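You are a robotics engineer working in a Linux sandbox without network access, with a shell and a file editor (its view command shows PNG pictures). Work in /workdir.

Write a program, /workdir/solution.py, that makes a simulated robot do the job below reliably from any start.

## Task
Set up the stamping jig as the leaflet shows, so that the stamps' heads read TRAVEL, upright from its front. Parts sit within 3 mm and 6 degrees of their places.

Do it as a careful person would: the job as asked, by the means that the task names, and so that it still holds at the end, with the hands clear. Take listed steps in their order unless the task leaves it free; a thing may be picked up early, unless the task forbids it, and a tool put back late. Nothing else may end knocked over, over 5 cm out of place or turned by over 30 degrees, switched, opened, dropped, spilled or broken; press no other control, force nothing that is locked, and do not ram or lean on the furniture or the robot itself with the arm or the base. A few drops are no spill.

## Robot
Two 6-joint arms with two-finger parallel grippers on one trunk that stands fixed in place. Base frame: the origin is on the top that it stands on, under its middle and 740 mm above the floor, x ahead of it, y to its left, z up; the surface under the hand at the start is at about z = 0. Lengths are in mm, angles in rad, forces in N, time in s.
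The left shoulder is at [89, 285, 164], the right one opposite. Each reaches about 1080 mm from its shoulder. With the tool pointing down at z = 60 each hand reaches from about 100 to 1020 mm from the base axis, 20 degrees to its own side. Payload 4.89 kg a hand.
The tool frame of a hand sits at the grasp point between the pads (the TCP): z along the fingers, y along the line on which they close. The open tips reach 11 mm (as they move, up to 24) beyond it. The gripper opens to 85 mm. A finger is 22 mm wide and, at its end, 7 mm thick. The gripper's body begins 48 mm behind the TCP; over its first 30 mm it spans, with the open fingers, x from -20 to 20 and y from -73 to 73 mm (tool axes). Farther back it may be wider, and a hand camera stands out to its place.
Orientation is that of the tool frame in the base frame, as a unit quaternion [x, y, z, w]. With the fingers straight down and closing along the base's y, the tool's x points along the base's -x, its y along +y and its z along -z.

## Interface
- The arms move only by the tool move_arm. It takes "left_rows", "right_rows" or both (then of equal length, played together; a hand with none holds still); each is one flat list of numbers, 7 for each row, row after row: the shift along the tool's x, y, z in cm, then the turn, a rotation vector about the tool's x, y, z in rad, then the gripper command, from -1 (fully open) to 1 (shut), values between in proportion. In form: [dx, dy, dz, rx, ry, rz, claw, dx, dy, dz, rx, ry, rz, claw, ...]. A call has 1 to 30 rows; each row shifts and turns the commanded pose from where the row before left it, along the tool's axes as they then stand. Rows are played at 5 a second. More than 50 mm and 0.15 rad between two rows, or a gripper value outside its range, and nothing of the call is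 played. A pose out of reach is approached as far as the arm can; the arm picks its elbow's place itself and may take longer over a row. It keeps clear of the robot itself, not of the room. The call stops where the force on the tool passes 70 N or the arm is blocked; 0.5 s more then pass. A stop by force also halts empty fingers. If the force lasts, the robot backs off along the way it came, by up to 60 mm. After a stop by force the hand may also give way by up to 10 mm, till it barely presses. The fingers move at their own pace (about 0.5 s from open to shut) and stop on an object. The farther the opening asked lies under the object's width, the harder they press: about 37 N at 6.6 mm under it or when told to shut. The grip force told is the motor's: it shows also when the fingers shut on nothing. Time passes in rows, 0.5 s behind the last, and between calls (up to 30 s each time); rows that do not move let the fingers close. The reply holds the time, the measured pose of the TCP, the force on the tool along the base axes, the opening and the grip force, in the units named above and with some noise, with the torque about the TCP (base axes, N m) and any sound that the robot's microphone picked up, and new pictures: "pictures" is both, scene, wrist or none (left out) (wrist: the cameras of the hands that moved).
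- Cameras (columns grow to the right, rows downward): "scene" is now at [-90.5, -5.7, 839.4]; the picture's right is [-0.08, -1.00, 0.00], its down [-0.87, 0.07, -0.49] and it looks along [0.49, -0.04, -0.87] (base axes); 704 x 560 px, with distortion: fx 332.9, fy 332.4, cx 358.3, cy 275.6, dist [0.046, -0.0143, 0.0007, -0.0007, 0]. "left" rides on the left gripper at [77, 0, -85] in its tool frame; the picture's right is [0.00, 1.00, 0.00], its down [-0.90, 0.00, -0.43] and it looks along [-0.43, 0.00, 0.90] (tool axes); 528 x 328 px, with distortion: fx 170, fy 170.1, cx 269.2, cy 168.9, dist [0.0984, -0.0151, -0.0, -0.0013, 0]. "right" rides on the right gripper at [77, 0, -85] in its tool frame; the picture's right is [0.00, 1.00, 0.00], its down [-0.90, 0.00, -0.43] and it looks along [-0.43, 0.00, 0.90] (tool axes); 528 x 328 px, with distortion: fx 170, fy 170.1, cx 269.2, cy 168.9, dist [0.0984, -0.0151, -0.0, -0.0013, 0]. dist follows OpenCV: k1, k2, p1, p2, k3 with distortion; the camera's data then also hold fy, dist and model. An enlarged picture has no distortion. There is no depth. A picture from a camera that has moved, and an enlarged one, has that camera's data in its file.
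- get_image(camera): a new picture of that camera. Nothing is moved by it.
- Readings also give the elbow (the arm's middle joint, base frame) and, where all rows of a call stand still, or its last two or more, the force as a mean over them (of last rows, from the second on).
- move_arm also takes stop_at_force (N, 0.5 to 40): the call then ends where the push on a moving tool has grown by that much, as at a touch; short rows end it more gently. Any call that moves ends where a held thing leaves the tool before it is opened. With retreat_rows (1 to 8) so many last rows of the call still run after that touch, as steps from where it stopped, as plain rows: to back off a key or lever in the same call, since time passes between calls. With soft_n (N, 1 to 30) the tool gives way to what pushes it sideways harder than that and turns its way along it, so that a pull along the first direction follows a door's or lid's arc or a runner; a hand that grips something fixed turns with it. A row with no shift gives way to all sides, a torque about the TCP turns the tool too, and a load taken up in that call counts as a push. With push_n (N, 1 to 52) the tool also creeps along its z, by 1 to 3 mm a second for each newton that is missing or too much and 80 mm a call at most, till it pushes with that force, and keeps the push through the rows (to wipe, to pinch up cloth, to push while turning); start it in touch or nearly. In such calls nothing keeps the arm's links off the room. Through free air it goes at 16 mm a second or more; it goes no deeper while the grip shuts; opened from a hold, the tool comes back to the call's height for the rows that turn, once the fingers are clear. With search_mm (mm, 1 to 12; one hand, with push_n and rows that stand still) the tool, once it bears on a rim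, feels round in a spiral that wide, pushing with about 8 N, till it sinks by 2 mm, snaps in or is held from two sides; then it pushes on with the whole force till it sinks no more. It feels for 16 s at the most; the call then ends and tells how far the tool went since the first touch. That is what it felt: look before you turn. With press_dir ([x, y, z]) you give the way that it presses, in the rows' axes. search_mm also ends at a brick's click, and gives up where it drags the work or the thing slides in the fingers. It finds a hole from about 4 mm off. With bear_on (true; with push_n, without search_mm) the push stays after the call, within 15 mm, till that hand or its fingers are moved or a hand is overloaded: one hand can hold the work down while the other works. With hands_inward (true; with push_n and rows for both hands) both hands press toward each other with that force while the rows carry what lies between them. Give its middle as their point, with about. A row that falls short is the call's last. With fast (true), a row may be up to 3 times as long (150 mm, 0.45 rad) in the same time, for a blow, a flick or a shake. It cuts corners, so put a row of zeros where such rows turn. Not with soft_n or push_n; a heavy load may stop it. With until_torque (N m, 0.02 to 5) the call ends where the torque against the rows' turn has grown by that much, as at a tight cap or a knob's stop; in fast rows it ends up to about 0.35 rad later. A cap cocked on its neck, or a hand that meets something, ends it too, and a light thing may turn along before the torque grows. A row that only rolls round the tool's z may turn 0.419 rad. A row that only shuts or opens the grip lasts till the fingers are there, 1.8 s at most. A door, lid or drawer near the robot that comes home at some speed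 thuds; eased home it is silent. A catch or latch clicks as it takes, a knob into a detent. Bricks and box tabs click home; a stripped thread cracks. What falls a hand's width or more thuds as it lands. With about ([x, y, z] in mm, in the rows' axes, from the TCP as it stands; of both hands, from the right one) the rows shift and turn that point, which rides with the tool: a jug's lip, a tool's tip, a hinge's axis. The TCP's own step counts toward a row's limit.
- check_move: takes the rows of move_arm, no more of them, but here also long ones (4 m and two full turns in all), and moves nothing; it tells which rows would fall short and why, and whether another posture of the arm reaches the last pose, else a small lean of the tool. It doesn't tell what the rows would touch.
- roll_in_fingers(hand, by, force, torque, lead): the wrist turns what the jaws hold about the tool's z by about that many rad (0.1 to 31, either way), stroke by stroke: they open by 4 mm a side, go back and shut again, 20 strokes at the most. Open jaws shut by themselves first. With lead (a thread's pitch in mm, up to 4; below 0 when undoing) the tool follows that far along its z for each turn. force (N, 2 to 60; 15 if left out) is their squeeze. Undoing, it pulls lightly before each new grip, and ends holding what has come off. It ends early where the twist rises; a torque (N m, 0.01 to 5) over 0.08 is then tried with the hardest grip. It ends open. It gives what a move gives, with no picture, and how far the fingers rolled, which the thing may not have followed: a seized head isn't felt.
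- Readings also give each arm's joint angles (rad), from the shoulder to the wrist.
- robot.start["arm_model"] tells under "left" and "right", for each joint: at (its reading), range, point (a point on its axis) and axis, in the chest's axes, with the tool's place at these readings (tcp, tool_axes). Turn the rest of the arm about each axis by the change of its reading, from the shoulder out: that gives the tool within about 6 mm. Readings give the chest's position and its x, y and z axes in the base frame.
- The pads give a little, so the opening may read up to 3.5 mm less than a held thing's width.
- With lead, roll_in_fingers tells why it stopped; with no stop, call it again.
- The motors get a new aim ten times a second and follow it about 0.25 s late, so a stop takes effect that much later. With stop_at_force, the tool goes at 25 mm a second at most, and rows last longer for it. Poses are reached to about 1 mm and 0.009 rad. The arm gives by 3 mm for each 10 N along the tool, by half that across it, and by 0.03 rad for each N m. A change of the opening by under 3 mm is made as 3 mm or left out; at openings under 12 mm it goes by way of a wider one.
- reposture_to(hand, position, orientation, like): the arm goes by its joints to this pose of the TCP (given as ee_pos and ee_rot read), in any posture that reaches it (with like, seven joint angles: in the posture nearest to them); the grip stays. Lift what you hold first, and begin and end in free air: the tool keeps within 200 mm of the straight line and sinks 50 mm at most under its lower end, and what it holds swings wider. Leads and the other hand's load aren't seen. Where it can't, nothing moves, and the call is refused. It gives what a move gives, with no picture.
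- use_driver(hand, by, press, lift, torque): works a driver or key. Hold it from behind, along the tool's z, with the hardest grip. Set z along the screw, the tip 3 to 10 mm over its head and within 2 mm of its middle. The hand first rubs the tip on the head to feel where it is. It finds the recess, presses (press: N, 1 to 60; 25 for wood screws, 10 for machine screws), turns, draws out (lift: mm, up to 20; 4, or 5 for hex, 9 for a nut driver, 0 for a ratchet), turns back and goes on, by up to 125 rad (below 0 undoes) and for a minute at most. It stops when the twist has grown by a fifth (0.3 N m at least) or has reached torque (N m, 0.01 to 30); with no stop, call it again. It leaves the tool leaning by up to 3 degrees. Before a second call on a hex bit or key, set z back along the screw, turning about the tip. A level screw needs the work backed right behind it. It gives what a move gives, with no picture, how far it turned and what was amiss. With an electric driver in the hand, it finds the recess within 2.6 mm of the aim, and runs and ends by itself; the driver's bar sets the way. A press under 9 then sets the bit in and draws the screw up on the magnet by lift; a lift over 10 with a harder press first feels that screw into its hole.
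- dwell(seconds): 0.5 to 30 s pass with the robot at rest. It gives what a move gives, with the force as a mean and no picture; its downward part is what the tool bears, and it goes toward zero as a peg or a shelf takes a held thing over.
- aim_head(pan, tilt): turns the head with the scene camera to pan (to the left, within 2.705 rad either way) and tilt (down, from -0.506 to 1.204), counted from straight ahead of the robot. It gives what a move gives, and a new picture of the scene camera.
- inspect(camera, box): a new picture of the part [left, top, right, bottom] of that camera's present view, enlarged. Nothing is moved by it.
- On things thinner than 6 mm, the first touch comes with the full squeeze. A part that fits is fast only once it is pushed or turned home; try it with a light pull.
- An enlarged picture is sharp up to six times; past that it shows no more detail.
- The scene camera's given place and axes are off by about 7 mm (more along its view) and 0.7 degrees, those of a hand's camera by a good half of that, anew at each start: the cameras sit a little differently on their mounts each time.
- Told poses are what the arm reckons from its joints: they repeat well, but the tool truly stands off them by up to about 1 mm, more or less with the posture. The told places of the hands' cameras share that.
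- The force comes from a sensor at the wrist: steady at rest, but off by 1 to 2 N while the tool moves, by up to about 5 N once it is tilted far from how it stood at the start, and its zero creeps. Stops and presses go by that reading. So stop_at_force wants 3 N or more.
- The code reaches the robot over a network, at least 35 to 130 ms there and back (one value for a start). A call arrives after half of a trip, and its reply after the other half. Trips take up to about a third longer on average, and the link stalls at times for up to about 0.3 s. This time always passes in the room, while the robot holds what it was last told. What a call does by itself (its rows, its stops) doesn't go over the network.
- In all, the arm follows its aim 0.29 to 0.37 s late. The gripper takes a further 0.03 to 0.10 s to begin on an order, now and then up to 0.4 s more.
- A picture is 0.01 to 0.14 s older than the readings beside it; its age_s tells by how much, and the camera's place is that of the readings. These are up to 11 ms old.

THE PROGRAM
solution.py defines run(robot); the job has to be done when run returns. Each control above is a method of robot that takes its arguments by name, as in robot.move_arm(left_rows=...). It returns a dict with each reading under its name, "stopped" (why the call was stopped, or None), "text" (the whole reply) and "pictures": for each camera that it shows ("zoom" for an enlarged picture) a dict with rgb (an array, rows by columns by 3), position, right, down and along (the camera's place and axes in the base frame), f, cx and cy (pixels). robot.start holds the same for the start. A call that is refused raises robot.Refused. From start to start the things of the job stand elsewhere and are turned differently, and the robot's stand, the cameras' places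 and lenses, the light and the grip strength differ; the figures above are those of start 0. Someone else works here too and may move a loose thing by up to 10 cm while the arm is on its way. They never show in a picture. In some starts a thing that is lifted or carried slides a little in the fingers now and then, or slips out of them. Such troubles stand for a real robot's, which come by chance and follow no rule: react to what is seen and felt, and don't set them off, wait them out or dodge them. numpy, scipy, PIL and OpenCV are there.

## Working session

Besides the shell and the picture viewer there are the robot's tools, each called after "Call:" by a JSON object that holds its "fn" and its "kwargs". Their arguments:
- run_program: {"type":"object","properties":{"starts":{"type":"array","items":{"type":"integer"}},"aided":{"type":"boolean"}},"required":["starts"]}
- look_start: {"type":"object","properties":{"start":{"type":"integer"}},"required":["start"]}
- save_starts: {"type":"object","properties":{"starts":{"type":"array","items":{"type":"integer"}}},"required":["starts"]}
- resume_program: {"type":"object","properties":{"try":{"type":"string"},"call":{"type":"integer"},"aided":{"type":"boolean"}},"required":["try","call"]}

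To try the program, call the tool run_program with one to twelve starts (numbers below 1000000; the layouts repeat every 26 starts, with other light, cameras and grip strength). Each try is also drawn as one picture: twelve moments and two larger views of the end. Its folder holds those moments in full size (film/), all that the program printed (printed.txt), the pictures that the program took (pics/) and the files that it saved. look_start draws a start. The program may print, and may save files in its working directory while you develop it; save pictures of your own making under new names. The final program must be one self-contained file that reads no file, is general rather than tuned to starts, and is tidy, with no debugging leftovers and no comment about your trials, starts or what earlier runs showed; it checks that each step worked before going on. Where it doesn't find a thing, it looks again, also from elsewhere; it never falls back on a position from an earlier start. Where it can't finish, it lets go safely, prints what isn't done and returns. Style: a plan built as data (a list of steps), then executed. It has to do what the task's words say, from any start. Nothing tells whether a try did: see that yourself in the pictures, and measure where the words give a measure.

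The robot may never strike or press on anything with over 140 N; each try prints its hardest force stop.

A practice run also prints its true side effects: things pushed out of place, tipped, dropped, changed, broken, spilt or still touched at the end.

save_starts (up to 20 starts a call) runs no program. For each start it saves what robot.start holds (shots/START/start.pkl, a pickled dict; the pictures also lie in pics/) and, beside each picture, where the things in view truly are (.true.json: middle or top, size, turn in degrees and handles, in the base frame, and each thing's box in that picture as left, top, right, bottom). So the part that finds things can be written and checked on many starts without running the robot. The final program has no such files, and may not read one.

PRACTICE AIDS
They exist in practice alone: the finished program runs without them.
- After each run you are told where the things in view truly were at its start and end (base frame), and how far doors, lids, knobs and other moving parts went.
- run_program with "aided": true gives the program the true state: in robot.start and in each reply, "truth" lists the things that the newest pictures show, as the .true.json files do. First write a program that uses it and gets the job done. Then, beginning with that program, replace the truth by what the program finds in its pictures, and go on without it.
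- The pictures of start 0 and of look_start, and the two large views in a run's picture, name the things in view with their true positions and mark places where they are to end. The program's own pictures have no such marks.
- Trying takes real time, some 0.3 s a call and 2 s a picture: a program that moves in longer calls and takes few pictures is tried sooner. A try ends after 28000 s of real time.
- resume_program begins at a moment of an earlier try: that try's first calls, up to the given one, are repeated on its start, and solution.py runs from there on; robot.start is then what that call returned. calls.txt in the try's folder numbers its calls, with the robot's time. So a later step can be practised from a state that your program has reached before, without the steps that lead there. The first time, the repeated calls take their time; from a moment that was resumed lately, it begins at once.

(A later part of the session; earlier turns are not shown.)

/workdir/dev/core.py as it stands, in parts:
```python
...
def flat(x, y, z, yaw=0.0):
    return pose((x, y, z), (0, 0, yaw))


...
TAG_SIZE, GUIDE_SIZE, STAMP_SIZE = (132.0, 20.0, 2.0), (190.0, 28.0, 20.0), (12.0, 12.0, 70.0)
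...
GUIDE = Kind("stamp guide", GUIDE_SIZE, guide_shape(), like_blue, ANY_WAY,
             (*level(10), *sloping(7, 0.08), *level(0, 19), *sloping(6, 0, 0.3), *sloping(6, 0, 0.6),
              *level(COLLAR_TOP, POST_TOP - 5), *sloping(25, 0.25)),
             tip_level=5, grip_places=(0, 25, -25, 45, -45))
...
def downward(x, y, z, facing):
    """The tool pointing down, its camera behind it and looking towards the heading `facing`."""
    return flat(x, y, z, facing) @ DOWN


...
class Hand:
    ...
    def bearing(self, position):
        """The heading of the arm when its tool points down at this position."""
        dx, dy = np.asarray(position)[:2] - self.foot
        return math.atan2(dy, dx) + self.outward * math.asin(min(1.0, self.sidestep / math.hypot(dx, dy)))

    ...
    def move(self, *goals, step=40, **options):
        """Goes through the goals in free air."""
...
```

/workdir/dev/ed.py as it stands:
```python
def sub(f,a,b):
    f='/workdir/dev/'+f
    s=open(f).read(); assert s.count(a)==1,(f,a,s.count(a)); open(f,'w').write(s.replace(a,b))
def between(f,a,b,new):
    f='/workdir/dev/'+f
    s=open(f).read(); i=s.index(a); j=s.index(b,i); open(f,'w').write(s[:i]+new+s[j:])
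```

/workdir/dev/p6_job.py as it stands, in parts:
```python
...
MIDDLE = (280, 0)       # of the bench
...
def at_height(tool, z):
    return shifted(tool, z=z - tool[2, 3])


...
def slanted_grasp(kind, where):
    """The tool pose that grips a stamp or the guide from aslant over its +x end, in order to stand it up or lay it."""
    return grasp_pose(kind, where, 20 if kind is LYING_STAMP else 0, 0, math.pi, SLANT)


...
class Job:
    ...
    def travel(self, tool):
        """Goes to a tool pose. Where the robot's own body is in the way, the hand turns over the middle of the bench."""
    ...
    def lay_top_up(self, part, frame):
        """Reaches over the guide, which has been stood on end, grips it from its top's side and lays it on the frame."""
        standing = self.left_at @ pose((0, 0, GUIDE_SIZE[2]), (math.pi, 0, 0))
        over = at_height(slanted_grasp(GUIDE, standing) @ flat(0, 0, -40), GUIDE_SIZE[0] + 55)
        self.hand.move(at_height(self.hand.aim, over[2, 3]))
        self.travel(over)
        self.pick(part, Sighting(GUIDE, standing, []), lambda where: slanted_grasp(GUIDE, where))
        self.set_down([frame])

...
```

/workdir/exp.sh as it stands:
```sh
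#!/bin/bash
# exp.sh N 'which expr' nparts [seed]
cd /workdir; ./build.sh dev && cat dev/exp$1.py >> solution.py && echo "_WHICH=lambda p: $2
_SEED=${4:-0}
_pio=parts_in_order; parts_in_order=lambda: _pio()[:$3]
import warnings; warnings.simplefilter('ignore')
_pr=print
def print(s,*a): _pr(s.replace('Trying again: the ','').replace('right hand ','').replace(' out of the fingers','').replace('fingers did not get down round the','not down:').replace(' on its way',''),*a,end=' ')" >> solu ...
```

```bash
cd /workdir; sed -n 294,530p dev/p6_job.py
```

```text
    def find_jig_again(self):
        found = nearest_turn(self.locate([jig_kind(self.fitted)], self.jig).pose, self.jig)
        if abs(gap(self.jig, found)[5]) > 0.6:
            views = []
            for tool in self.stations_round(found):
                self.go(at_height(tool, max(tool[2, 3], self.safe_height())))
                views += self.close_views(found, JIG_SIZE)
            front = self.front_side(views, found)
            if not front:
                raise Trouble("the jig's front could not be told")
            found = found if front < 0 else found @ HALF_TURN
        self.jig = found

    # ------------------------------------------------------------ finding the parts

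    def read_rack(self, centre, radius):
        """Notes the stamps that stand in the rack, if it is in view, and returns them by letter."""
        for rack in itertools.islice(self.sightings(RACK, centre, radius), 2):
            floor = shifted(rack, z=SOCKET_FLOOR)
            view = self.hand.look(box_corners(shifted(floor, z=STAMP_SIZE[2]), (150, 100, 0)))
            stamps = read_stamps(view, floor, 90, 70) if view else {}
            if stamps:
                self.last_seen[RACK.name] = rack
                self.last_seen.update({f"stamp {letter}": where for letter, where in stamps.items()})
                return stamps
        return {}

    def standing_stray(self, part, centre, radius):
        """The sighting of a stamp that stands anywhere in this region, or None."""
        ticks = np.linspace(-radius, radius, 2 * math.ceil(radius / 100) + 1)[1::2]
        for dx, dy in itertools.product(ticks, repeat=2):
            middle = np.array([centre[0] + dx, centre[1] + dy, STAMP_SIZE[2] + BASE_TOP])
            view = self.hand.look(square_region(middle, 65, middle[2]))
            where = standing_stamp(view, part.letter, middle, 80) if view else None
            if where is not None:
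                views = self.close_views(where, STAMP_SIZE, 12)
                fit = refine(views, STAMP.shape, where, (10, 10, 5, 0.03, 0.03, 0.1), self.covers(STAMP))
                if fit.score > GOOD_FIT:
                    return Sighting(STAMP, fit.pose, views)
        return None

    def find_stray(self, part):
        """The sighting of a stamp that stands or lies anywhere."""
        for centre, radius in self.lookouts(LYING_STAMP, self.astray):
            found = self.standing_stray(part, centre, radius) or self.identify([LYING_STAMP], centre, radius)
            if part.letter in self.read_rack(centre, radius):
                return Sighting(STAMP, self.last_seen.pop(part.name), [])
            found = found and self.look_from_aside(found)
            if found:
                self.astray = found.pose
                return found
        raise Lost(f"the {part.name} was not found")

    def find(self, part):
        if not part.letter:
            found = self.locate([kind for kind in (part.kind, part.fallen) if kind], self.last_seen.get(part.name))
            found.pose = grounded(found.views, found.kind, found.pose, self.covers(found.kind))
            self.last_seen[part.name] = found.pose
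            return found
        if self.astray is None and part.name not in self.last_seen:
            for centre, radius in self.lookouts(RACK, self.last_seen.get(RACK.name)):
                if part.letter in self.read_rack(centre, radius):
                    break
        if part.name in self.last_seen:
            return Sighting(STAMP, self.last_seen.pop(part.name), [])
        return self.find_stray(part)

    def read_again(self, part, where):
        """The sighting of a stamp in the rack from close above, or None if it isn't there any more."""
        view = self.hand.look(box_corners(shifted(where, z=40), (12, 12, 30), 8))
        start = search([view], LABEL, where, {0: 4, 1: 4})
        fit = refine([view], LABEL, start, (3, 3, 0.3, 0.005, 0.005, 0.1), reaches=(1.2, 1, 0.8, 0.6, 0.6))
        reading = read_letter(view, fit.pose) if fit.score > GOOD_FIT else None
        if reading and reading[0] == part.letter and abs(gap(where, reading[1])[5]) < 0.3:
            return Sighting(STAMP, reading[1], [])
        return None

    # ------------------------------------------------------------ picking

    def seats(self, part):
        seat = self.jig @ part.seat
        return [seat] if part.letter else [seat, seat @ HALF_TURN]

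    def crowding(self, tool):
        """How far the stamps in the rack and the jig's posts and stamps reach into the way of the fingers."""
        tops = [carry(where, (0, 0, STAMP_SIZE[2])) for name, where in self.last_seen.items() if name[:-1] == "stamp "]
        tops += [carry(self.jig, (x, 0, POST_TOP)) for x in (-POST_X, POST_X)]
        x, y, z = carry(inverse(tool), tops).T
        half_span = np.interp(z, [-30, -15, 5, 24], [75, 60, 32, 26])
        return float(np.sum((z < 24) * np.minimum(24 - np.abs(x), half_span - np.abs(y)).clip(0)))

    def choose_grasp(self, part, found, clutter=None):
        """Where along a part, which way round and how tilted to grip it, so that the jig is in reach with it."""
        hand, kind = self.hand, found.kind
        height = max(CLEAR_HEIGHT + kind.tip_level + tip_reach(0), LOOK_HEIGHT)
        places = sorted(kind.grip_places, key=lambda place: self.crowding(grasp_pose(kind, found.pose, place, 0, 0.36)))
        ranks = {place: (index - self.blocks) % len(places) for index, place in enumerate(places)}
        seats = self.seats(part) if kind is part.kind else [found.pose]
        # Upright pads ride over a tag that they cannot get under; their corners do not.
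        lies_flat = found.pose[2, 3] < (21 if self.part is part else 13) and lean(found.pose) < 0.09
        slants = (SLANT, 0) if kind is TAG and (lies_flat or self.blocks % 2) else (0,)
        for slant, tilt, margin in itertools.product(slants, (0.36, 0.18, 0), (10, 0)):
            options = []
            for place, flip, seat in itertools.product(places, (0, math.pi), seats):
                grasp, goal = (grasp_pose(kind, where, place, flip, tilt, slant) for where in (found.pose, seat))
                cost = abs(hand.wrist(grasp) - hand.wrist(goal)) + 0.3 * abs(hand.wrist(grasp) - hand.wrist(hand.aim))
                cost += 0.5 * (grasp[0, 0] + goal[0, 0]) + 3 * (max(abs(hand.wrist(grasp)), abs(hand.wrist(goal))) > 2.7)
                if clutter:
                    below = found.pose @ flat(place, 0, 0, flip) @ flat(40 * slant, 0, 0)
                    cost += clutter.area(below, 14 + 50 * slant, kind.size[1] / 2 + 30) / 15
                options.append((cost + 15 * ranks[place], place, flip, hand.harder(grasp, margin), hand.harder(goal, margin)))
            for _, place, flip, grasp, goal in sorted(options, key=lambda option: option[0]):
                if hand.can_reach(*self.route(grasp), *self.route(goal, grasp, height)):
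                    return lambda where: grasp_pose(kind, where, place, flip, tilt, slant)
        raise Blocked(f"the {part.name} is out of reach")

    def pick(self, part, found, grasp_of):
        """Takes a last look at the part from just over it, grips it and lifts it free."""
        hand, kind = self.hand, found.kind
        corners = carry(inverse(grasp_of(found.pose)), box_corners(found.pose, kind.size))
        depth = kind.size[2] - kind.tip_level
        approach = max(depth, min(tip_reach(0) - corners[:, 2].min(), depth + 12)) + 10
        over = grasp_of(found.pose) @ flat(0, 0, -approach)
        self.go(at_height(over, max(over[2, 3], self.safe_height())))
        hand.set_opening(np.ptp(corners[:, 1]) + 11)
        hand.creep(over)
        found = self.read_again(part, found.pose) if kind is STAMP and not found.views else self.look_again(found)
        if found is None:
            raise Trouble(f"the {part.name} is no longer where it was seen")

        grasp = grasp_of(found.pose)
        hand.line_up(grasp @ flat(0, 0, -approach))
        touched = hand.sink(approach, 4.0 if depth > 12 else 2.0, 6, along=grasp[:3, 2])
        bite = 3.5 if lean(grasp @ DOWN) < 0.4 else 0.5
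        if hand.tool[2, 3] - grasp[2, 3] > min(depth - bite, 8):
            raise Blocked(f"the fingers did not get down round the {part.name}")
        if touched and kind is TAG:
            hand.press(1.5)
        hand.set_opening(0)
        if abs(hand.opening - kind.size[1] + 1) > 3:
            raise Blocked(f"the {part.name} is not between the fingers")
        self.part, self.held, self.grip = part, kind, centred(inverse(hand.tool) @ found.pose)
        self.astray = None
        hand.move(shifted(hand.aim, z=30 if part.letter else 12), step=8)
        self.check_hold()

    def has_slipped(self):
        return self.held is not None and self.hand.opening < self.held.size[1] - 5

    def check_hold(self):
        if self.has_slipped():
            raise Slipped(f"the {self.part.name} slipped out of the fingers")

    def measure_grip(self):
        """Sees how the part sits in the fingers."""
        self.check_hold()
        kind = self.held
        views = self.close_views(self.hand.tool @ self.grip, kind.size, 10)
        tool, loose = self.hand.tool, (3, 0.7, 3, 0.01, 0.05, 0.01)
        expected = tool @ self.grip
        # One view tells little about how far down a stamp hangs, so that is kept unless the stamp has moved.
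        best = refine(views, kind.shape, expected, (3, 0.7, 0.3, 0.01, 0.05, 0.01) if kind is STAMP else loose)
        slide = np.linalg.norm(box_corners(best.pose, kind.size) - box_corners(expected, kind.size), axis=1).max()
        if best.score < 0.8 or slide > 2.5:
            for pitch in (0, 0.1, -0.1, 0.22, -0.22):
                start = search(views, kind.shape, tool @ pose(turn=(0, pitch, 0)) @ self.grip, {0: 12, 2: 12, 4: 0.07})
                other = refine(views, kind.shape, start, loose)
                best = other if other.score > best.score + 0.04 else best
        if best.score < 0.5:
            raise Trouble(f"the {kind.name} could not be made out in the fingers")
        self.grip = inverse(tool) @ best.pose

    def let_go(self, widen=10):
        """Opens the fingers, draws them out along their length and rises. Notes where the part was left."""
        hand = self.hand
        self.left_at = hand.tool @ self.grip
        hand.set_opening(hand.opening + widen)
        self.held = None
        self.note_loose(self.part, self.left_at)
        hand.move(hand.aim @ flat(0, 0, -30), step=10)
        hand.move(at_height(hand.aim, max(hand.aim[2, 3], LOOK_HEIGHT)))
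        hand.set_opening(LOOK_OPENING)

    def note_loose(self, part, where):
        if part.letter:
            self.astray = flat(*where[:2, 3], 0, heading(where))
        else:
            self.last_seen[part.name] = flat(*where[:2, 3], 0, heading(where))

    # ------------------------------------------------------------ freeing and righting what has fallen

    def overlook(self, found=None):
        """The clutter on the bench, but for the thing found, as seen from high over the free mat and over that thing."""
        spots, views = [(200, 0)], []
        if found:
            spots.append((np.clip(found.pose[0, 3] + 70, 200, 380), found.pose[1, 3]))
        for x, y in spots:
            self.go(*(downward(*spot, 280, facing) for spot in ((x, y), (320, y / 2)) for facing in (0, 0.6, -0.6)))
            views.append(self.hand.look(square_region(self.hand.tool[:2, 3], 300, 0)))
        return Clutter(views, found.kind.size, found.pose) if found else Clutter(views)

    def clear_places(self, clutter, half_width):
        """Frames with room round them. Each time that the hand is blocked, others come first."""
        spots = itertools.product((130, 160, 145, 100, 115, 190, 70), (160, 220, 100, -140, -200, 280, 40, -80, -20))
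        frames = [flat(x, y, 0, math.radians(degrees)) for x, y in spots for degrees in (90, 270, 135, 225, 180)]
        frames = [frame for frame in frames if clutter.leaves_room(frame, half_width, margin=8)]
        first = 3 * self.blocks % max(len(frames), 1)
        return frames[first:] + frames[:first]

    def ways_out(self, found):
        """Tool poses on a thing's top, each with a shift that draws the thing towards bare mat, the best first."""
        length, width, height = found.kind.size
        frame = flat(*found.pose[:2, 3], 0, heading(found.pose))
        clutter = self.overlook(found)

        def hindrance(shift):
            on_the_way = sum(clutter.area(frame @ flat(*(share * shift)), length / 2, width / 2) for share in (0.3, 0.6, 1))
            return 2 * on_the_way + clutter.area(frame @ flat(*shift), 70, width / 2 + 45) + 4 * np.linalg.norm(shift)

        angles = np.radians(np.arange(10, 360, 20))
        shifts = [np.array([far * math.cos(angle), far * math.sin(angle), 0]) for far in (30, 55, 80) for angle in angles]
        along = np.roll(found.kind.grip_places, 1 - self.blocks // 2)[0]
        for shift in sorted(shifts, key=hindrance)[:12]:
            side = np.sign(shift[1])
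            top = carry(found.pose, (along, side * 8, height)) + (0, 0, tip_reach(0))
            for facing in (-side, side):
                yield downward(*top, heading(frame) + facing * math.pi / 2), frame[:3, :3] @ shift

    def drag_clear(self, part, found):
        """Presses the shut finger tips on a part's top and draws it away from what stands beside it."""
        hand = self.hand
        for tool, shift in self.ways_out(found):
            end = hand.harder(shifted(tool, *shift), 10)
            if hand.can_reach(*self.route(hand.harder(tool, 5)), end, shifted(end, z=60), shifted(end, z=140)):
                self.travel(at_height(tool, self.safe_height()))
                hand.set_opening(0)
```

```bash
cd /workdir; cat dev/p4_find.py; cat dev/exp9.py
```

```text
def settle_on(views, kind, guess, covers=()):
    """The best fit of a thing that was sighted at about this pose, trying the ways it may lie."""
    best = Fit(guess, 0.0, 0)
    if not views:
        return best

    def fit_from(start):
        start = search(views, kind.shape, start, {0: 12, 1: 8, 5: max(0.07, 9 / kind.size[0])}, covers)
        unrolled = (*kind.slack[:3], 1e-4, *kind.slack[4:])
        start = refine(views, kind.shape, start, unrolled, covers, reaches=(3, 3, 2, 2, 1.5, 1)).pose
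        return refine(views, kind.shape, start, kind.slack, covers, reaches=(1.5, 1.2, 1, 0.8, 0.6, 0.6))

    def merit(fit):
        lowest = -12 if views[0].hand.calibrated else -35
        return fit.score * (fit.count > 50 and lean(fit.pose) < 0.85 and lowest < fit.pose[2, 3] < 85)

    eye, half = views[0].camera[:3, 3], kind.size[2] / 2
    for height, slope, roll in kind.rests:
        spot = on_ray(eye, carry(guess, (0, 0, 2 * half)), height + 2 * half)
        start = flat(*spot[:2], height + half, heading(guess)) @ pose(turn=(roll, slope, 0)) @ flat(0, 0, -half)
        best = max(best, *(fit_from(start @ flat(0, 0, 0, turn)) for turn in kind.turns), key=merit)
        if best.score > SURE_FIT:
            break
    # A long thing looks nearly the same when it is shifted along its length.
    if 0.4 < best.score < 0.96 and kind.size[0] > 100:
        starts = [search(views, kind.shape, best.pose @ flat(k * SLOT_PITCH / 2, 0, 0), {0: SLOT_PITCH / 4}, covers)
                  for k in (-3, -2, -1, 1, 2, 3)]
        best = max(best, *(refine(views, kind.shape, start, kind.slack, covers) for start in starts), key=merit)
    return best


def grounded(views, kind, where, covers):
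    """A pose made level at the mat's height if it is that low, since pictures tell height and tilt less well."""
    if where[2, 3] > 3.2:
        return where
    return refine(views, kind.shape, flat(*where[:2, 3], 0, heading(where)), LEVEL, covers).pose


def learn_mount(hand, stations, poses, kind):
    """Finds where the camera truly sits, from one thing seen at several stations. Returns the thing's fit."""
    corners = box_corners(np.eye(4), kind.size)
    seen = [carry(inverse(views[0].camera) @ where, corners) for views, where in zip(stations, poses)]

    def unpack(x):
        return pose(x[:3], x[3:6]), flat(x[6], x[7], 0, x[8])

    def misfit(x):
        error, where = unpack(x)
        gaps = [carry(inverse(views[0].told @ error) @ where, corners) - points for views, points in zip(stations, seen)]
        return np.r_[np.ravel(gaps), x[:3] / 8, x[3:6] / 0.01]

    start = np.r_[np.zeros(6), poses[0][:2, 3], heading(poses[0])]
    hand.mount_error, where = unpack(least_squares(misfit, start).x)
    return refine(sum(stations, []), kind.shape, where, LEVEL, mount=True)


# ---------------------------------------------------------------- finding things by colour

def tints(image, seen):
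    """How much warmer, greener and lighter than the mat each pixel is."""
    red, green, blue = np.moveaxis(np.log(cv2.GaussianBlur(image, (0, 0), 0.7) + 8), 2, 0)
    tint = np.stack([red - blue, green - red, (red + green + blue) / 3], -1)
    mat = seen & (green - red > 0.08) & (green - blue > -0.03)
    return np.moveaxis(tint - (np.median(tint[mat], axis=0) if mat.sum() > 200 else (-0.1, 0.3, 3.9)), 2, 0)


def has_colour(views, kind, where):
    """Whether a fair share of a thing's top, at this pose, has the colour that it should."""
    length, width, height = kind.size
    matches, top = [], (slice(21, -21),) * 2
    for view in views:
        image, seen = view.plane(where @ flat(0, 0, height), length / 2 + 40, width / 2 + 40, 2.0)
        matches += list(kind.colour(*tints(image, seen))[top][seen[top]])
    return sum(matches) > 0.25 * len(matches)


class Clutter:
    """Where none of some views from high above shows bare mat. A thing of some size at some pose may be left out."""

    STEP = 4.0

    def __init__(self, views, size=None, where=None):
        points = grid(flat(200, 0, 0), 400, 600, self.STEP).reshape(-1, 3)
        bare = np.zeros(len(points), bool)
        for view in views:
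            image, seen = view.plane(flat(200, 0, 0), 400, 600, self.STEP)
            red, green, blue = np.moveaxis(np.log(cv2.blur(image, (2, 2)) + 8), 2, 0)
            bare |= (seen & (green - red > 0.05) & (green - blue > -0.1)).ravel()
        if size:
            bare |= (np.abs(carry(inverse(where), points)[:, :2]) < np.array(size[:2]) / 2 + 3 + size[2] / 2).all(1)
        self.points = points[~bare]

    def area(self, frame, half_x, half_y):
        """How much of it lies on a rectangle round the frame's origin."""
        return self.STEP ** 2 * (np.abs(carry(inverse(frame), self.points)[:, :2]) < (half_x, half_y)).all(1).sum()

    def leaves_room(self, frame, half_width, margin=0):
        """Whether the mat is bare along the frame's y for a thing to lie, and along its +x for the tool to lean over."""
        lying, leaning = (frame, 35 + margin, half_width + margin), (frame @ flat(35, 0, 0), 80 + margin, 40 + margin)
        return max(self.area(*lying), self.area(*leaning)) < 150


def on_leaflet(tint, seen, step):
    """The area of the leaflet, whose drawings look like the parts: pale paper that is larger than the jig."""
    warm, green, light = tint
    paper = (seen & (light > 0.5) & (green < -0.17) & (warm > -0.1) & (warm < 0.5)).astype(np.uint8)
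    paper = cv2.morphologyEx(paper, cv2.MORPH_OPEN, np.ones((3, 3)))
    paper = cv2.morphologyEx(paper, cv2.MORPH_CLOSE, np.ones((5, 5)))
    area = np.zeros_like(paper)
    for outline in cv2.findContours(paper, cv2.RETR_EXTERNAL, cv2.CHAIN_APPROX_SIMPLE)[0]:
        if cv2.contourArea(outline) * step ** 2 > 7000 and cv2.contourArea(cv2.convexHull(outline)) * step ** 2 > 16000:
            cv2.fillConvexPoly(area, cv2.convexHull(outline), 1)
    return area > 0


def on_base(view, points, jig):
    """Which of these points the view shows in line with the jig's base, the guide's place left out."""
    local, eye = carry(inverse(jig), points.reshape(-1, 3)), carry(inverse(jig), view.camera[:3, 3])
    local = eye + (local - eye) * (eye[2] / (eye[2] - local[:, 2:]))
    base = Shape().solid(JIG_SIZE[0] + 3, JIG_SIZE[1] + 3, -1, BASE_TOP)
    guide = Shape().solid(*GUIDE_SIZE[:2], COLLAR_TOP + GUIDE_SIZE[2], COLLAR_TOP + GUIDE_SIZE[2] + STAMP_SIZE[0])
    return (hidden(local, eye, base.solids) & ~hidden(local, eye, guide.solids)).reshape(points.shape[:2])


def sight(view, kind, centre, radius, jig=None):
    """Poses, the likeliest first, at which a patch of the thing's colour has its outline, away from a jig's base."""
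    step, (length, width, height) = 1.5, kind.size
    floor, count = kind.rests[0][0], 3 if length > 100 else 10
    radius = step * round(radius / step)
    region = flat(*centre, floor + height), radius, radius, step
    image, seen = view.plane(*region)
    tint = tints(image, seen)
    ignored = ~seen | on_leaflet(tint, seen, step) | (jig is not None and on_base(view, grid(*region), jig))
    layers = np.dstack([kind.colour(*tint) * ~ignored, seen]).astype(np.float32)
    middle, side = (len(image) - 1) / 2, len(image)

    def average(turned, long, wide, dx=0.0, dy=0.0):
        size = 2 * round(long / step / 2) + 1, 2 * round(wide / step / 2) + 1
        total = cv2.blur(turned, size, borderType=cv2.BORDER_CONSTANT)
        total = np.roll(total, (-round(dy / step), -round(dx / step)), (0, 1))
        return (total[..., 0] + 0.02) / (total[..., 1] + 0.08), total[..., 1]

    found = []
    for degrees in range(0, 180, 3):
        turn = cv2.getRotationMatrix2D((middle, middle), degrees, 1)
        turned = cv2.warpAffine(layers, turn, (side, side))
        inside, share = average(turned, length, width - 2)
        flanks = [average(turned, length, 10, dy=sign * (width / 2 + 6))[0] for sign in (-1, 1)]
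        ends = [average(turned, 12, width, dx=sign * (length / 2 + 7))[0] for sign in (-1, 1)]
        merit = (inside - 0.35 * sum(flanks) - 0.15 * sum(ends)) * ramp(share, 0.3, 0.9)
        for _ in range(count):
            _, best, _, pixel = cv2.minMaxLoc(merit)
            spot = centre + (cv2.invertAffineTransform(turn) @ (*pixel, 1) - middle) * step
            found.append((best, flat(*spot, floor, math.radians(degrees))))
            cv2.circle(merit, pixel, round(length / 2 / step), 0, -1)
    kept = []
    for merit, where in sorted(found, key=lambda item: -item[0]):
        if merit > 0.28 and all(np.linalg.norm(where[:2, 3] - other[:2, 3]) > min(50, length / 3) for other in kept):
            kept.append(where)
    return kept[:count]


def redness(view, jig, side):
    """How red the middle of one long side of the jig is; None if the view doesn't show it."""
    face = jig @ pose((0, side * JIG_SIZE[1] / 2, BASE_TOP / 2), (math.pi / 2, 0, 0))
    if side * carry(inverse(jig), view.camera[:3, 3])[1] < JIG_SIZE[1] / 2 + 25:
        return None
    image, seen = view.plane(face, 40, 3, 1.0)
    if seen.mean() < 0.25:
        return None
    return float(np.percentile(np.log((image[seen][:, 0] + 8) / (image[seen][:, 1] + 8)), 70))


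def shows_bevels(views, guide):
    """Whether bevels round the slots stand out, light or dark, on the guide's upper face. Its underside has none."""
    patches = [view.plane(guide @ flat(slot_x(index), 0, GUIDE_SIZE[2] - 0.5), 11, 11, 0.1)
               for view in views for index in range(len(WORD))]
    patches = [image.mean(2) for image, seen in patches if seen.all()]
    if not patches:
        return True
    light = np.log(np.mean(patches, axis=0) + 8)
    points = grid(flat(0, 0, 1), 11, 11, 0.1)
    face, radius = np.abs(points[..., 1]) > 9.3, np.abs(points[..., :2]).max(2)
    relief = light - points @ np.linalg.lstsq(points[face], light[face], rcond=None)[0]
    return np.ptp(relief[(radius > 7.5) & (radius < 8.2)]) > 0.18


def bevel_width(views, guide, side):
    """How wide the lit bevel under the slots looks on one face of the tipped guide. On its top it is wider."""
    patches = [view.plane(guide @ pose((slot_x(index), side * 10, 10), (math.pi / 2, 0, 0)), 4, 7, 0.1)
               for view in views for index in range(len(WORD))]
    profiles = [image.mean((1, 2)) for image, seen in patches if seen.all()]
    if not profiles:
        return 0.0
    profile = np.mean(profiles, axis=0)
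    around = max(np.median(profile[:20]), np.median(profile[-30:]))
    return 0.1 * float(np.sum(profile > (around + profile.max()) / 2))


# ---------------------------------------------------------------- reading the stamps

def draw_label(letter, half, step):
    """A stamp's head as View.plane shows it: a dark letter on a pale label with a dark rim."""
    fine, count = 8, round(2 * half / step) + 1
    axis = (np.arange(count * fine) - (count * fine - 1) / 2) * step / fine
    ink = np.zeros((len(axis), len(axis)), np.uint8)
    strokes = [np.rint((np.array(stroke) - axis[0]) * fine / step).astype(np.int32) for stroke in LETTER_STROKES[letter]]
    cv2.polylines(ink, strokes, False, 1, round(1.35 * fine / step))
    ink[np.abs(axis) > 3.7] = 0
    on_label = np.abs(axis) < LABEL_WIDTH / 2
    head = (np.outer(on_label, on_label) & (ink == 0)).astype(np.float32)
    return cv2.resize(cv2.GaussianBlur(head, (0, 0), 0.2 * fine / step), (count, count), interpolation=cv2.INTER_AREA)


LETTER_PATTERNS = {letter: draw_label(letter, 4.5, 0.25) for letter in LETTER_STROKES}
ANY_HEAD = np.mean([np.rot90(draw_label(letter, 6, 0.5), k) for letter in LETTER_STROKES for k in range(4)], axis=0)


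def read_letter(view, stamp):
    """The letter on a stamp's head and the stamp's pose turned so that it is upright, or None."""
    results = []
    for quarter in range(4):
        turned = stamp @ flat(0, 0, 0, quarter * math.pi / 2)
        patch = view.plane(turned @ flat(0, 0, STAMP_SIZE[2]), 5, 5, 0.25)[0].mean(2)
        results += [(cv2.matchTemplate(patch, pattern, cv2.TM_CCOEFF_NORMED).max(), letter, turned)
                    for letter, pattern in LETTER_PATTERNS.items()]
    best, second = sorted(results, key=lambda item: -item[0])[:2]
    return best[1:] if best[0] > 0.72 and best[0] - second[0] > 0.03 else None


def read_stamps(view, holder, half_x, half_y):
    """The letters and poses of the stamps that stand, about square to it, on the xy plane of a frame."""
    top = holder @ flat(0, 0, STAMP_SIZE[2])
    image = view.plane(top, half_x, half_y, 0.5)[0].min(2)
    match = cv2.matchTemplate(image, ANY_HEAD, cv2.TM_CCOEFF_NORMED)
    stamps = {}
    for _ in range(20):
        _, best, _, pixel = cv2.minMaxLoc(match)
        if best < 0.3:
            break
        cv2.circle(match, pixel, 14, 0, -1)
        start = holder @ flat(*(np.array(pixel) * 0.5 + 6 - (half_x, half_y)), 0)
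        fit = refine([view], LABEL, start, (2, 2, 0.01, 1e-4, 1e-4, 0.2), reaches=(1.2, 1, 0.8, 0.6, 0.6))
        reading = read_letter(view, fit.pose) if fit.score > 0.6 else None
        if reading:
            stamps.setdefault(*reading)
    return stamps


def standing_stamp(view, letter, middle, radius):
    """The pose of the stamp with this letter, if it stands, at any height and turn, near the sight of a point."""
    step, label, best, start = 0.5, draw_label(letter, 9, 0.5), 0.6, None
    for floor in range(0, 60, 11):
        frame = flat(*on_ray(view.camera[:3, 3], middle, floor + STAMP_SIZE[2]))
        image = view.plane(frame, radius, radius, step)[0].min(2)
        for degrees in range(0, 360, 8):
            pattern = cv2.warpAffine(label, cv2.getRotationMatrix2D((18, 18), -degrees, 1), label.shape)[7:-7, 7:-7]
            _, match, _, pixel = cv2.minMaxLoc(cv2.matchTemplate(image, pattern, cv2.TM_CCOEFF_NORMED))
            if match > best:
                spot = (np.array(pixel) + 11) * step - radius
                best, start = match, frame @ flat(*spot, -STAMP_SIZE[2], math.radians(degrees))
    if start is None:
        return None
    fit = refine([view], LABEL, start, (5, 5, 5, 1e-4, 1e-4, 0.2), reaches=(1.2, 1, 0.8, 0.6, 0.6))
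    reading = read_letter(view, fit.pose)
    return reading[1] if reading and reading[0] == letter else None

# practice only: turns the guide upside down first
_p0=parts_in_order; parts_in_order=lambda: _p0()[1:2]
_st={'u':0}
_iu=Job.is_upside_down; _fu=Job.find_upright; _lt=Job.lay_top_up
def _tr(job): return [(t['centre'],t['yaw'],t.get('tilt')) for t in job.hand.robot.get_image(camera='right').get('truth',[]) if 'guide' in t['name']]
def _iu2(job,g):
    r=_iu(job,g); t=_tr(job); print('U',str(r),str(t))
    if (t[0][2]>150 if t else r): _st['u']=1
    return True if _st['u']==0 else r
def _fu2(job,part):
    job.part=part
    return _fu(job,part)
Job.is_upside_down=_iu2; Job.find_upright=_fu2
_w=Job.withdraw
def _w2(job):
    print(str(_tr(job))); _w(job)
Job.withdraw=_w2
```

```bash
cd /workdir/dev; python3 - <<'E'
from ed import *
sub('p6_job.py','''        over = at_height(slanted_grasp(GUIDE, standing) @ flat(0, 0, -40), GUIDE_SIZE[0] + 55)
        self.hand.move(at_height(self.hand.aim, over[2, 3]))
        self.travel(over)
''','''        hand, height = self.hand, GUIDE_SIZE[0] + 55
        hand.move(at_height(hand.aim, height), downward(*MIDDLE, height, hand.bearing(MIDDLE)),
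                  at_height(slanted_grasp(GUIDE, standing) @ flat(0, 0, -40), height))
''')
E
cd ..; ./exp.sh 9 'True' 2; cat dev/t20.py; cat dev/rec.py; cat dev/sumr.py
```

```text
import sys,time; sys.path.insert(0,'/workdir/dev')
from lv import *
from scipy.spatial.transform import Rotation
def fm(m): return '[%.1f %.1f %.1f | %.1f %.1f %.1f]'%(*m[:3,3],*Rotation.from_matrix(m[:3,:3]).as_euler('ZYX',degrees=True))
def P(x,y,z,yaw): return S.flat(x,y,z,math.radians(yaw))
if __name__=='__main__':
  for run,ids,g in [('014_start12',(37,38),P(331.4,-265.1,10,75)),('014_start12',(44,45),P(335.7,-267.9,10,75)),('014_start12',(48,49),P(334.1,-263.5,10,75)),
    ('014_start5',(69,70),P(333.3,-289.7,10,117)),('014_start5',(74,75),P(362,-250,10,105)),('014_start5',(77,78),P(366.1,-263.1,10,105)),('014_start5',(88,89),P(369.3,-264.1,10,105)),('014_start5',(96,97),P(369.1,-260.1,10,105)),
    ('014_start5',(79,80),P(339.4,-173.5,10,108)),('016_start6',(26,27),P(303,-397,10,86)),('016_start6',(28,29),P(295,-397,10,86))]:
    L=load(run); V=[view(L,i) for i in ids]; out=''
    for k in (S.GUIDE,S.TIPPED_GUIDE):
        t=time.time(); f=S.settle_on(V,k,g); out+='  %s %.2f n%d %.1fs'%(fm(f.pose),f.score,f.count,time.time()-t)
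    print(run[4:],ids,out)
  L=load('014_start24');V=[view(L,85),view(L,86)]
  f=S.settle_on(V,S.jig_kind(S.parts_in_order()),P(238.3,124.7,0,63));print(fm(f.pose),f.score)


import pickle as _pk, functools as _ft, traceback as _tb
LOG=[];STACK=[];NOW=[0];TRACE=[]
def _fm(m):
    r=Rotation.from_matrix(m[:3,:3]);e=r.as_euler('ZYX',degrees=True)
    return '[%.1f %.1f %.1f | %.1f %.1f %.1f]'%(*m[:3,3],*e)
def _f(v):
    if isinstance(v,np.ndarray) and v.shape==(4,4): return _fm(v)
    if isinstance(v,Fit): return 'Fit%s s=%.2f n=%d'%(_fm(v.pose),v.score,v.count)
    if isinstance(v,Sighting): return v.kind.name+str(v.kind.size[1])+_fm(v.pose)+_f(v.views)
    if callable(v): return ''
    if isinstance(v,(Part,Kind)): return v.name
    if isinstance(v,View): return 'v%d'%v.n
    if isinstance(v,(list,tuple)): return '('+', '.join(_f(x) for x in v)+')'
    if isinstance(v,dict): return '{'+', '.join(k+':'+_f(x) for k,x in v.items())+'}'
    if isinstance(v,(float,np.floating)): return '%.2f'%v
    if isinstance(v,(Job,Hand,Shape)): return ''
    return str(v)
def say(*a): TRACE.append('%6.1f '%NOW[0]+'  '*len(STACK)+' '.join(str(x) for x in a))
_vi=View.__init__
def _init(self,picture,hand):
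    _vi(self,picture,hand)
    self.n=len(LOG)
    LOG.append(dict(label='/'.join(STACK),picture=picture,tool=hand.tool.copy(),opening=hand.opening,side=hand.side,mount=hand.mount,mount_error=hand.mount_error.copy()))
View.__init__=_init
_rd=Hand.read
def _read(self,reply):
    NOW[0]=reply['time_s']
    if reply.get('stopped'): say('STOPPED',reply['stopped'],reply[self.side+'_ee_pos'],reply[self.side+'_contact_force'],reply[self.side+'_grip_width'])
    for l in reply.get('text','').split('\n'):
        if 'sound' in l or 'heard' in l or 'short' in l or 'reach' in l: say('SOUND',l)
    return _rd(self,reply)
Hand.read=_read
def _wrap(fn,name,pre=False,post=None,quiet=()):
    @_ft.wraps(fn)
    def w(*a,**k):
        q=STACK and STACK[-1] in quiet
        if pre: say('>',name,_f(a[1:]))
        STACK.append(name)
        try: r=fn(*a,**k)
        except Exception as e:
            STACK.pop()
            if pre: say('!',name,e)
            raise
        STACK.pop()
        if not q and (r is not None or post or not pre): say(name,'' if pre or name=='learn_mount' else _f([x for x in a if isinstance(x,(View,list,Kind,float,int)) and not (isinstance(x,list) and (not x or isinstance(x[0],tuple)))]),'->',_f(r),post(a) if post else '')
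        return r
    return w
for _n in ('study_jig','locate','find_stamp','pick','put','measure_jig','find_jig_again','is_seated','install','back_off','check_word','choose_grasp','let_go','stand_up','find_stray','find','look_again','set_down','top_side','tip_upright','lay_top_up','is_upside_down','look_from_aside','drag_clear','make_room','lay_aside','standing_stray'):
    if hasattr(Job,_n): setattr(Job,_n,_wrap(getattr(Job,_n),_n,True))
Job.measure_grip=_wrap(Job.measure_grip,'measure_grip',False,lambda a:_f(DOWN@a[0].grip))
Hand.sink=_wrap(Hand.sink,'sink',False,lambda a:_f(a[0].tool@DOWN)+' F='+str(a[0].force))
Hand.line_up=_wrap(Hand.line_up,'line_up',False,lambda a:str((gap(a[0].tool,a[1])*[1,1,1,1e3,1e3,1e3]).round(1)))
Hand.set_opening=_wrap(Hand.set_opening,'set_opening',False,lambda a:str(a[0].opening))
refine=_wrap(refine,'refine',quiet=('settle_on','read_stamps','standing_stamp'))
shows_bevels=_wrap(shows_bevels,'shows_bevels');settle_on=_wrap(settle_on,'settle_on');bevel_width=_wrap(bevel_width,'bevel_width');standing_stamp=_wrap(standing_stamp,'standing_stamp');sight=_wrap(sight,'sight');read_stamps=_wrap(read_stamps,'read_stamps')
Job.front_side=staticmethod(_wrap(Job.front_side,'front_side',False,lambda a:_f([[r for r in (redness(v,a[1],s) for v in a[0]) if r is not None] for s in (-1,1)])))
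learn_mount=_wrap(learn_mount,'learn_mount',False,lambda a:str(difference(np.eye(4),a[0].mount_error).round(4)))
_run=run
def run(robot):
    try: _run(robot)
    except Exception: print(_tb.format_exc()[-700:])
    finally:
        open('trace.txt','w').write('\n'.join(TRACE)+'\n')
        for d in LOG: d['picture']=dict(d['picture'],rgb=cv2.imencode('.jpg',d['picture']['rgb'],[1,97,cv2.IMWRITE_JPEG_SAMPLING_FACTOR,cv2.IMWRITE_JPEG_SAMPLING_FACTOR_444])[1])
        _pk.dump(LOG,open('views.pkl','wb'))
import sys,glob,re
for pat in sys.argv[1:]:
  for d in sorted(glob.glob('/workdir/runs/%s*'%pat)):
    print('==',d.split('/')[-1])
    line='';t=''
    for l in open(d+'/trace.txt'):
        prev=t;t=l[7:].strip()
        if t.startswith('> install'): print(line); line=l[:6].strip()+' '+t[11:-1].replace('stamp ','').replace('brass ','')+':'
        elif t.startswith('learn_mount'): line+=' cal '+re.sub(r'.* s=(\S+) n=\d+ ',r's=\1 ',t)
        elif t.startswith('front_side'): line+=' front '+t.split('->')[1]
        elif t.startswith('settle_on'): line+=' f'+re.search(r's=(\S+)',t)[1][1:]
        elif t.startswith('measure_grip'):
            m=re.search(r'-> (\S+) \[(.*) \| \S+ (\S+) \S+\]',t); line+=' g(%s)[%s p%s]'%(last,m[2],m[3])
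        elif t.startswith('refine'): last=max(re.search(r's=(\S+)',t)[1],last if prev.startswith('refine') else '0'); lastn=re.search(r'n=(\S+)',t)[1]
        elif t.startswith('measure_jig'): line+=' J%s/%s%s'%(last,lastn,'' if 'True' in t else ' MOVED')
        elif t.startswith('sink'):
            m=re.search(r'-> (\S+) \[\S+ \S+ (\S+) .*F=\[(.*)\]',t); F=[float(x) for x in m[3].split()]
            line+=' %s%s/%.0f'%('T' if m[1]=='True' else 'v',m[2],(F[0]**2+F[1]**2)**.5)
        elif t.startswith('!'): line+='' if t.split(None,2)[2][:30] in line[-200:] else ' <<'+t[:90]+'>>'
        elif t.startswith('SOUND'): line+=' <<'+t[:70]+'>>'
        elif t.startswith('STOPPED') and 'as much as' not in t: line+=' <<'+t[:100]+'>>'
    print(line)
```

Call:
{"fn": "run_program", "kwargs": {"starts": [2,11,14,20], "aided": true}}

```text
start 2: the program ran to its end; ended at 389 s after 324 calls; force stops 0; side effects: none; picture: runs/042_start2/film.png
truly, at the start (base frame, mm): stamping jig middle [260.0, 30.0, 31.0], turned -90.0 degrees; long brass tag middle [223.0, -211.0, 20.0], turned -98.0 degrees; stamp guide middle [297.0, -222.0, 20.0], turned -98.0 degrees; letter e stamp middle [230.0, 307.0, 39.0], turned -90.0 degrees; letter a stamp middle [230.0, 231.0, 39.0], turned 0.0 degrees; letter l stamp middle [290.0, 307.0, 39.0], turned -90.0 degrees; letter r stamp middle [290.0, 269.0, 39.0], turned -180.0 degrees; letter v stamp middle [290.0, 231.0, 39.0], turned -90.0 degrees; letter t stamp middle [290.0, 193.0, 39.0], turned -90.0 degrees; stamping jig leaflet middle [481.0, 80.0, 133.0], turned -89.0 degrees; copper wire spool middle [575.0, 625.0, 24.0], turned 90.0 degrees; brass wire spool middle [560.0, 710.0, 24.0], turned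 90.0 degrees; jig parts board middle [261.0, -217.0, 10.0], turned -98.0 degrees; letter f stamp middle [230.0, 193.0, 39.0], turned -90.0 degrees; stamp rack middle [260.0, 250.0, 14.0], turned -90.0 degrees; letter k stamp middle [230.0, 269.0, 39.0], turned -90.0 degrees
truly, at the end (base frame, mm): stamping jig middle [260.0, 30.0, 31.0], turned -90.0 degrees; long brass tag middle [224.0, -211.0, 20.0], turned -98.0 degrees; stamp guide middle [260.0, 30.0, 44.0], turned -90.0 degrees; letter e stamp middle [230.0, 307.0, 39.0], turned -90.0 degrees; letter a stamp middle [230.0, 231.0, 39.0], turned 0.0 degrees; letter l stamp middle [290.0, 307.0, 39.0], turned -90.0 degrees; letter r stamp middle [290.0, 269.0, 39.0], turned -180.0 degrees; letter v stamp middle [290.0, 231.0, 39.0], turned -90.0 degrees; letter t stamp middle [290.0, 193.0, 39.0], turned -90.0 degrees; jig parts board middle [261.0, -217.0, 10.0], turned -98.0 degrees; stamping block middle [550.0, -470.0, 15.0], turned -82.0 degrees
U False [([297.0, -222.0, 20.0], -98.0, 0)] U False [([131.0, 99.0, 10.0], -90.0, 0)] U True [] U False [([130.0, 99.0, 10.0], -90.0, 0)] [([260.0, 30.0, 44.0], -90.0, 0)] The jig is set up and reads TRAVEL.

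start 11: the program ran to its end; ended at 291 s after 242 calls; force stops 0; side effects: none; picture: runs/042_start11/film.png
truly, at the start (base frame, mm): stamping jig middle [264.0, 13.0, 31.0], turned -134.0 degrees; long brass tag middle [240.0, -224.0, 20.0], turned -90.0 degrees; stamp guide middle [298.0, -268.0, 20.0], turned 94.0 degrees; letter e stamp middle [230.0, 307.0, 39.0], turned -90.0 degrees; letter a stamp middle [230.0, 231.0, 39.0], turned 0.0 degrees; letter l stamp middle [290.0, 307.0, 39.0], turned -90.0 degrees; letter r stamp middle [290.0, 269.0, 39.0], turned -180.0 degrees; letter v stamp middle [290.0, 231.0, 39.0], turned -90.0 degrees; letter t stamp middle [290.0, 193.0, 39.0], turned -90.0 degrees; stamping jig leaflet middle [486.0, -4.0, 133.0], turned -89.0 degrees; copper wire spool middle [575.0, 625.0, 24.0], turned 90.0 degrees; brass wire spool middle [560.0, 710.0, 24.0], turned 90.0 degrees; letter k stamp middle [230.0, 269.0, 39.0], turned -90.0 degrees; stamp rack middle [260.0, 250.0, 14.0], turned -90.0 degrees; duster middle [218.0, 550.0, 23.0], its own corners [[254.0, 573.0, 1.0], [197.0, 632.0, 1.0], [240.0, 638.0, 28.0], [169.0, 469.0, 1.0]], 18% lying open; letter f stamp middle [230.0, 193.0, 39.0], turned -90.0 degrees
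truly, at the end (base frame, mm): stamping jig middle [264.0, 13.0, 31.0], turned -134.0 degrees; long brass tag middle [240.0, -224.0, 20.0], turned -90.0 degrees; stamp guide middle [264.0, 13.0, 44.0], turned 45.0 degrees; letter e stamp middle [230.0, 307.0, 39.0], turned -90.0 degrees; letter a stamp middle [230.0, 231.0, 39.0], turned 0.0 degrees; letter l stamp middle [290.0, 307.0, 39.0], turned -90.0 degrees; letter r stamp middle [290.0, 269.0, 39.0], turned -180.0 degrees; letter v stamp middle [290.0, 231.0, 39.0], turned -90.0 degrees; letter t stamp middle [290.0, 193.0, 39.0], turned -90.0 degrees; jig parts board middle [278.0, -224.0, 10.0], turned -90.0 degrees; stamping jig leaflet middle [486.0, -4.0, 133.0], turned -89.0 degrees; stamping block middle [550.0, -470.0, 15.0], turned -82.0 degrees
U False [([298.0, -268.0, 20.0], 94.0, 0)] U False [([127.0, 160.0, 10.0], 135.0, 0)] U False [([127.0, 160.0, 10.0], -45.0, 180)] [([264.0, 13.0, 44.0], 45.0, 180)] The jig is set up and reads TRAVEL.

start 14: the program ran to its end; ended at 612 s after 469 calls; force stops 0; side effects: none; picture: runs/042_start14/film.png
truly, at the start (base frame, mm): stamping jig middle [310.0, 30.0, 31.0], turned -90.0 degrees; long brass tag middle [284.0, -218.0, 20.0], turned -93.0 degrees; stamp guide middle [384.0, -299.0, 20.0], turned -62.0 degrees; letter e stamp middle [280.0, 307.0, 39.0], turned -90.0 degrees; letter a stamp middle [280.0, 231.0, 39.0], turned 0.0 degrees; letter l stamp middle [340.0, 307.0, 39.0], turned -90.0 degrees; letter r stamp middle [340.0, 269.0, 39.0], turned -180.0 degrees; letter v stamp middle [340.0, 231.0, 39.0], turned -90.0 degrees; letter t stamp middle [340.0, 193.0, 39.0], turned -90.0 degrees; stamping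 jig leaflet middle [549.0, 96.0, 133.0], turned -99.0 degrees; letter k stamp middle [280.0, 269.0, 39.0], turned -90.0 degrees; stamp rack middle [310.0, 250.0, 14.0], turned -90.0 degrees; duster middle [268.0, 549.0, 23.0], its own corners [[304.0, 573.0, 1.0], [247.0, 632.0, 1.0], [290.0, 638.0, 28.0], [219.0, 469.0, 1.0]], 18% lying open; letter f stamp middle [280.0, 193.0, 39.0], turned -90.0 degrees; jig parts board middle [322.0, -220.0, 10.0], turned -93.0 degrees; copper wire spool middle [625.0, 625.0, 24.0], turned 90.0 degrees
truly, at the end (base frame, mm): stamping jig middle [310.0, 30.0, 31.0], turned -90.0 degrees; long brass tag middle [284.0, -218.0, 20.0], turned -93.0 degrees; stamp guide middle [310.0, 30.0, 44.0], turned -90.0 degrees; letter e stamp middle [280.0, 307.0, 39.0], turned -90.0 degrees; letter a stamp middle [280.0, 231.0, 39.0], turned 0.0 degrees; letter l stamp middle [340.0, 307.0, 39.0], turned -90.0 degrees; letter r stamp middle [340.0, 269.0, 39.0], turned -180.0 degrees; letter v stamp middle [340.0, 231.0, 39.0], turned -90.0 degrees; letter t stamp middle [340.0, 193.0, 39.0], turned -90.0 degrees; jig parts board middle [322.0, -220.0, 10.0], turned -93.0 degrees; stamping block middle [600.0, -470.0, 15.0], turned -82.0 degrees
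U False [([384.0, -299.0, 20.0], -62.0, 0)] U False [([130.0, 161.0, 10.0], -45.0, 0)] U False [] U False [([131.0, 160.0, 10.0], -46.0, 0)] U True [([132.0, 160.0, 10.0], 134.0, 180)] stamp guide does not stay upright. U False [([132.0, 158.0, 10.0], -46.0, 0)] [([310.0, 30.0, 44.0], -90.0, 0)] The jig is set up and reads TRAVEL.

start 20: the program ran to its end; ended at 390 s after 343 calls; force stops 0; side effects: none; picture: runs/042_start20/film.png
truly, at the start (base frame, mm): stamping jig middle [291.0, 60.0, 31.0], turned 142.0 degrees; long brass tag middle [284.0, -199.0, 20.0], turned -84.0 degrees; stamp guide middle [358.0, -192.0, 20.0], turned -84.0 degrees; letter e stamp middle [280.0, 307.0, 39.0], turned -90.0 degrees; letter a stamp middle [280.0, 231.0, 39.0], turned 0.0 degrees; letter l stamp middle [340.0, 307.0, 39.0], turned -90.0 degrees; letter r stamp middle [340.0, 269.0, 39.0], turned -180.0 degrees; letter v stamp middle [340.0, 231.0, 39.0], turned -90.0 degrees; letter t stamp middle [340.0, 193.0, 39.0], turned -90.0 degrees; copper wire spool middle [625.0, 625.0, 24.0], turned 90.0 degrees; stamping jig leaflet middle [541.0, 85.0, 133.0], turned -83.0 degrees; brass wire spool middle [610.0, 710.0, 24.0], turned 90.0 degrees; jig parts board middle [322.0, -196.0, 10.0], turned -84.0 degrees; letter k stamp middle [280.0, 269.0, 39.0], turned -90.0 degrees; stamp rack middle [310.0, 250.0, 14.0], turned -90.0 degrees
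truly, at the end (base frame, mm): stamping jig middle [291.0, 60.0, 31.0], turned 142.0 degrees; long brass tag middle [284.0, -199.0, 20.0], turned -84.0 degrees; stamp guide middle [291.0, 60.0, 44.0], turned -38.0 degrees; letter e stamp middle [280.0, 307.0, 39.0], turned -90.0 degrees; letter a stamp middle [280.0, 231.0, 39.0], turned 0.0 degrees; letter l stamp middle [340.0, 307.0, 39.0], turned -90.0 degrees; letter r stamp middle [340.0, 269.0, 39.0], turned -180.0 degrees; letter v stamp middle [340.0, 231.0, 39.0], turned -90.0 degrees; letter t stamp middle [340.0, 193.0, 39.0], turned -90.0 degrees; jig parts board middle [322.0, -196.0, 10.0], turned -84.0 degrees; stamping block middle [600.0, -470.0, 15.0], turned -82.0 degrees
U False [([358.0, -192.0, 20.0], -84.0, 0)] U False [([132.0, 100.0, 10.0], -90.0, 0)] part slipped. U False [([131.0, 100.0, 10.0], -90.0, 0)] part slipped. U True [([218.0, 33.0, 10.0], 134.0, 180)] U False [([179.0, 72.0, 10.0], -45.0, 0)] [([291.0, 60.0, 44.0], -38.0, 0)] The jig is set up and reads TRAVEL.
```

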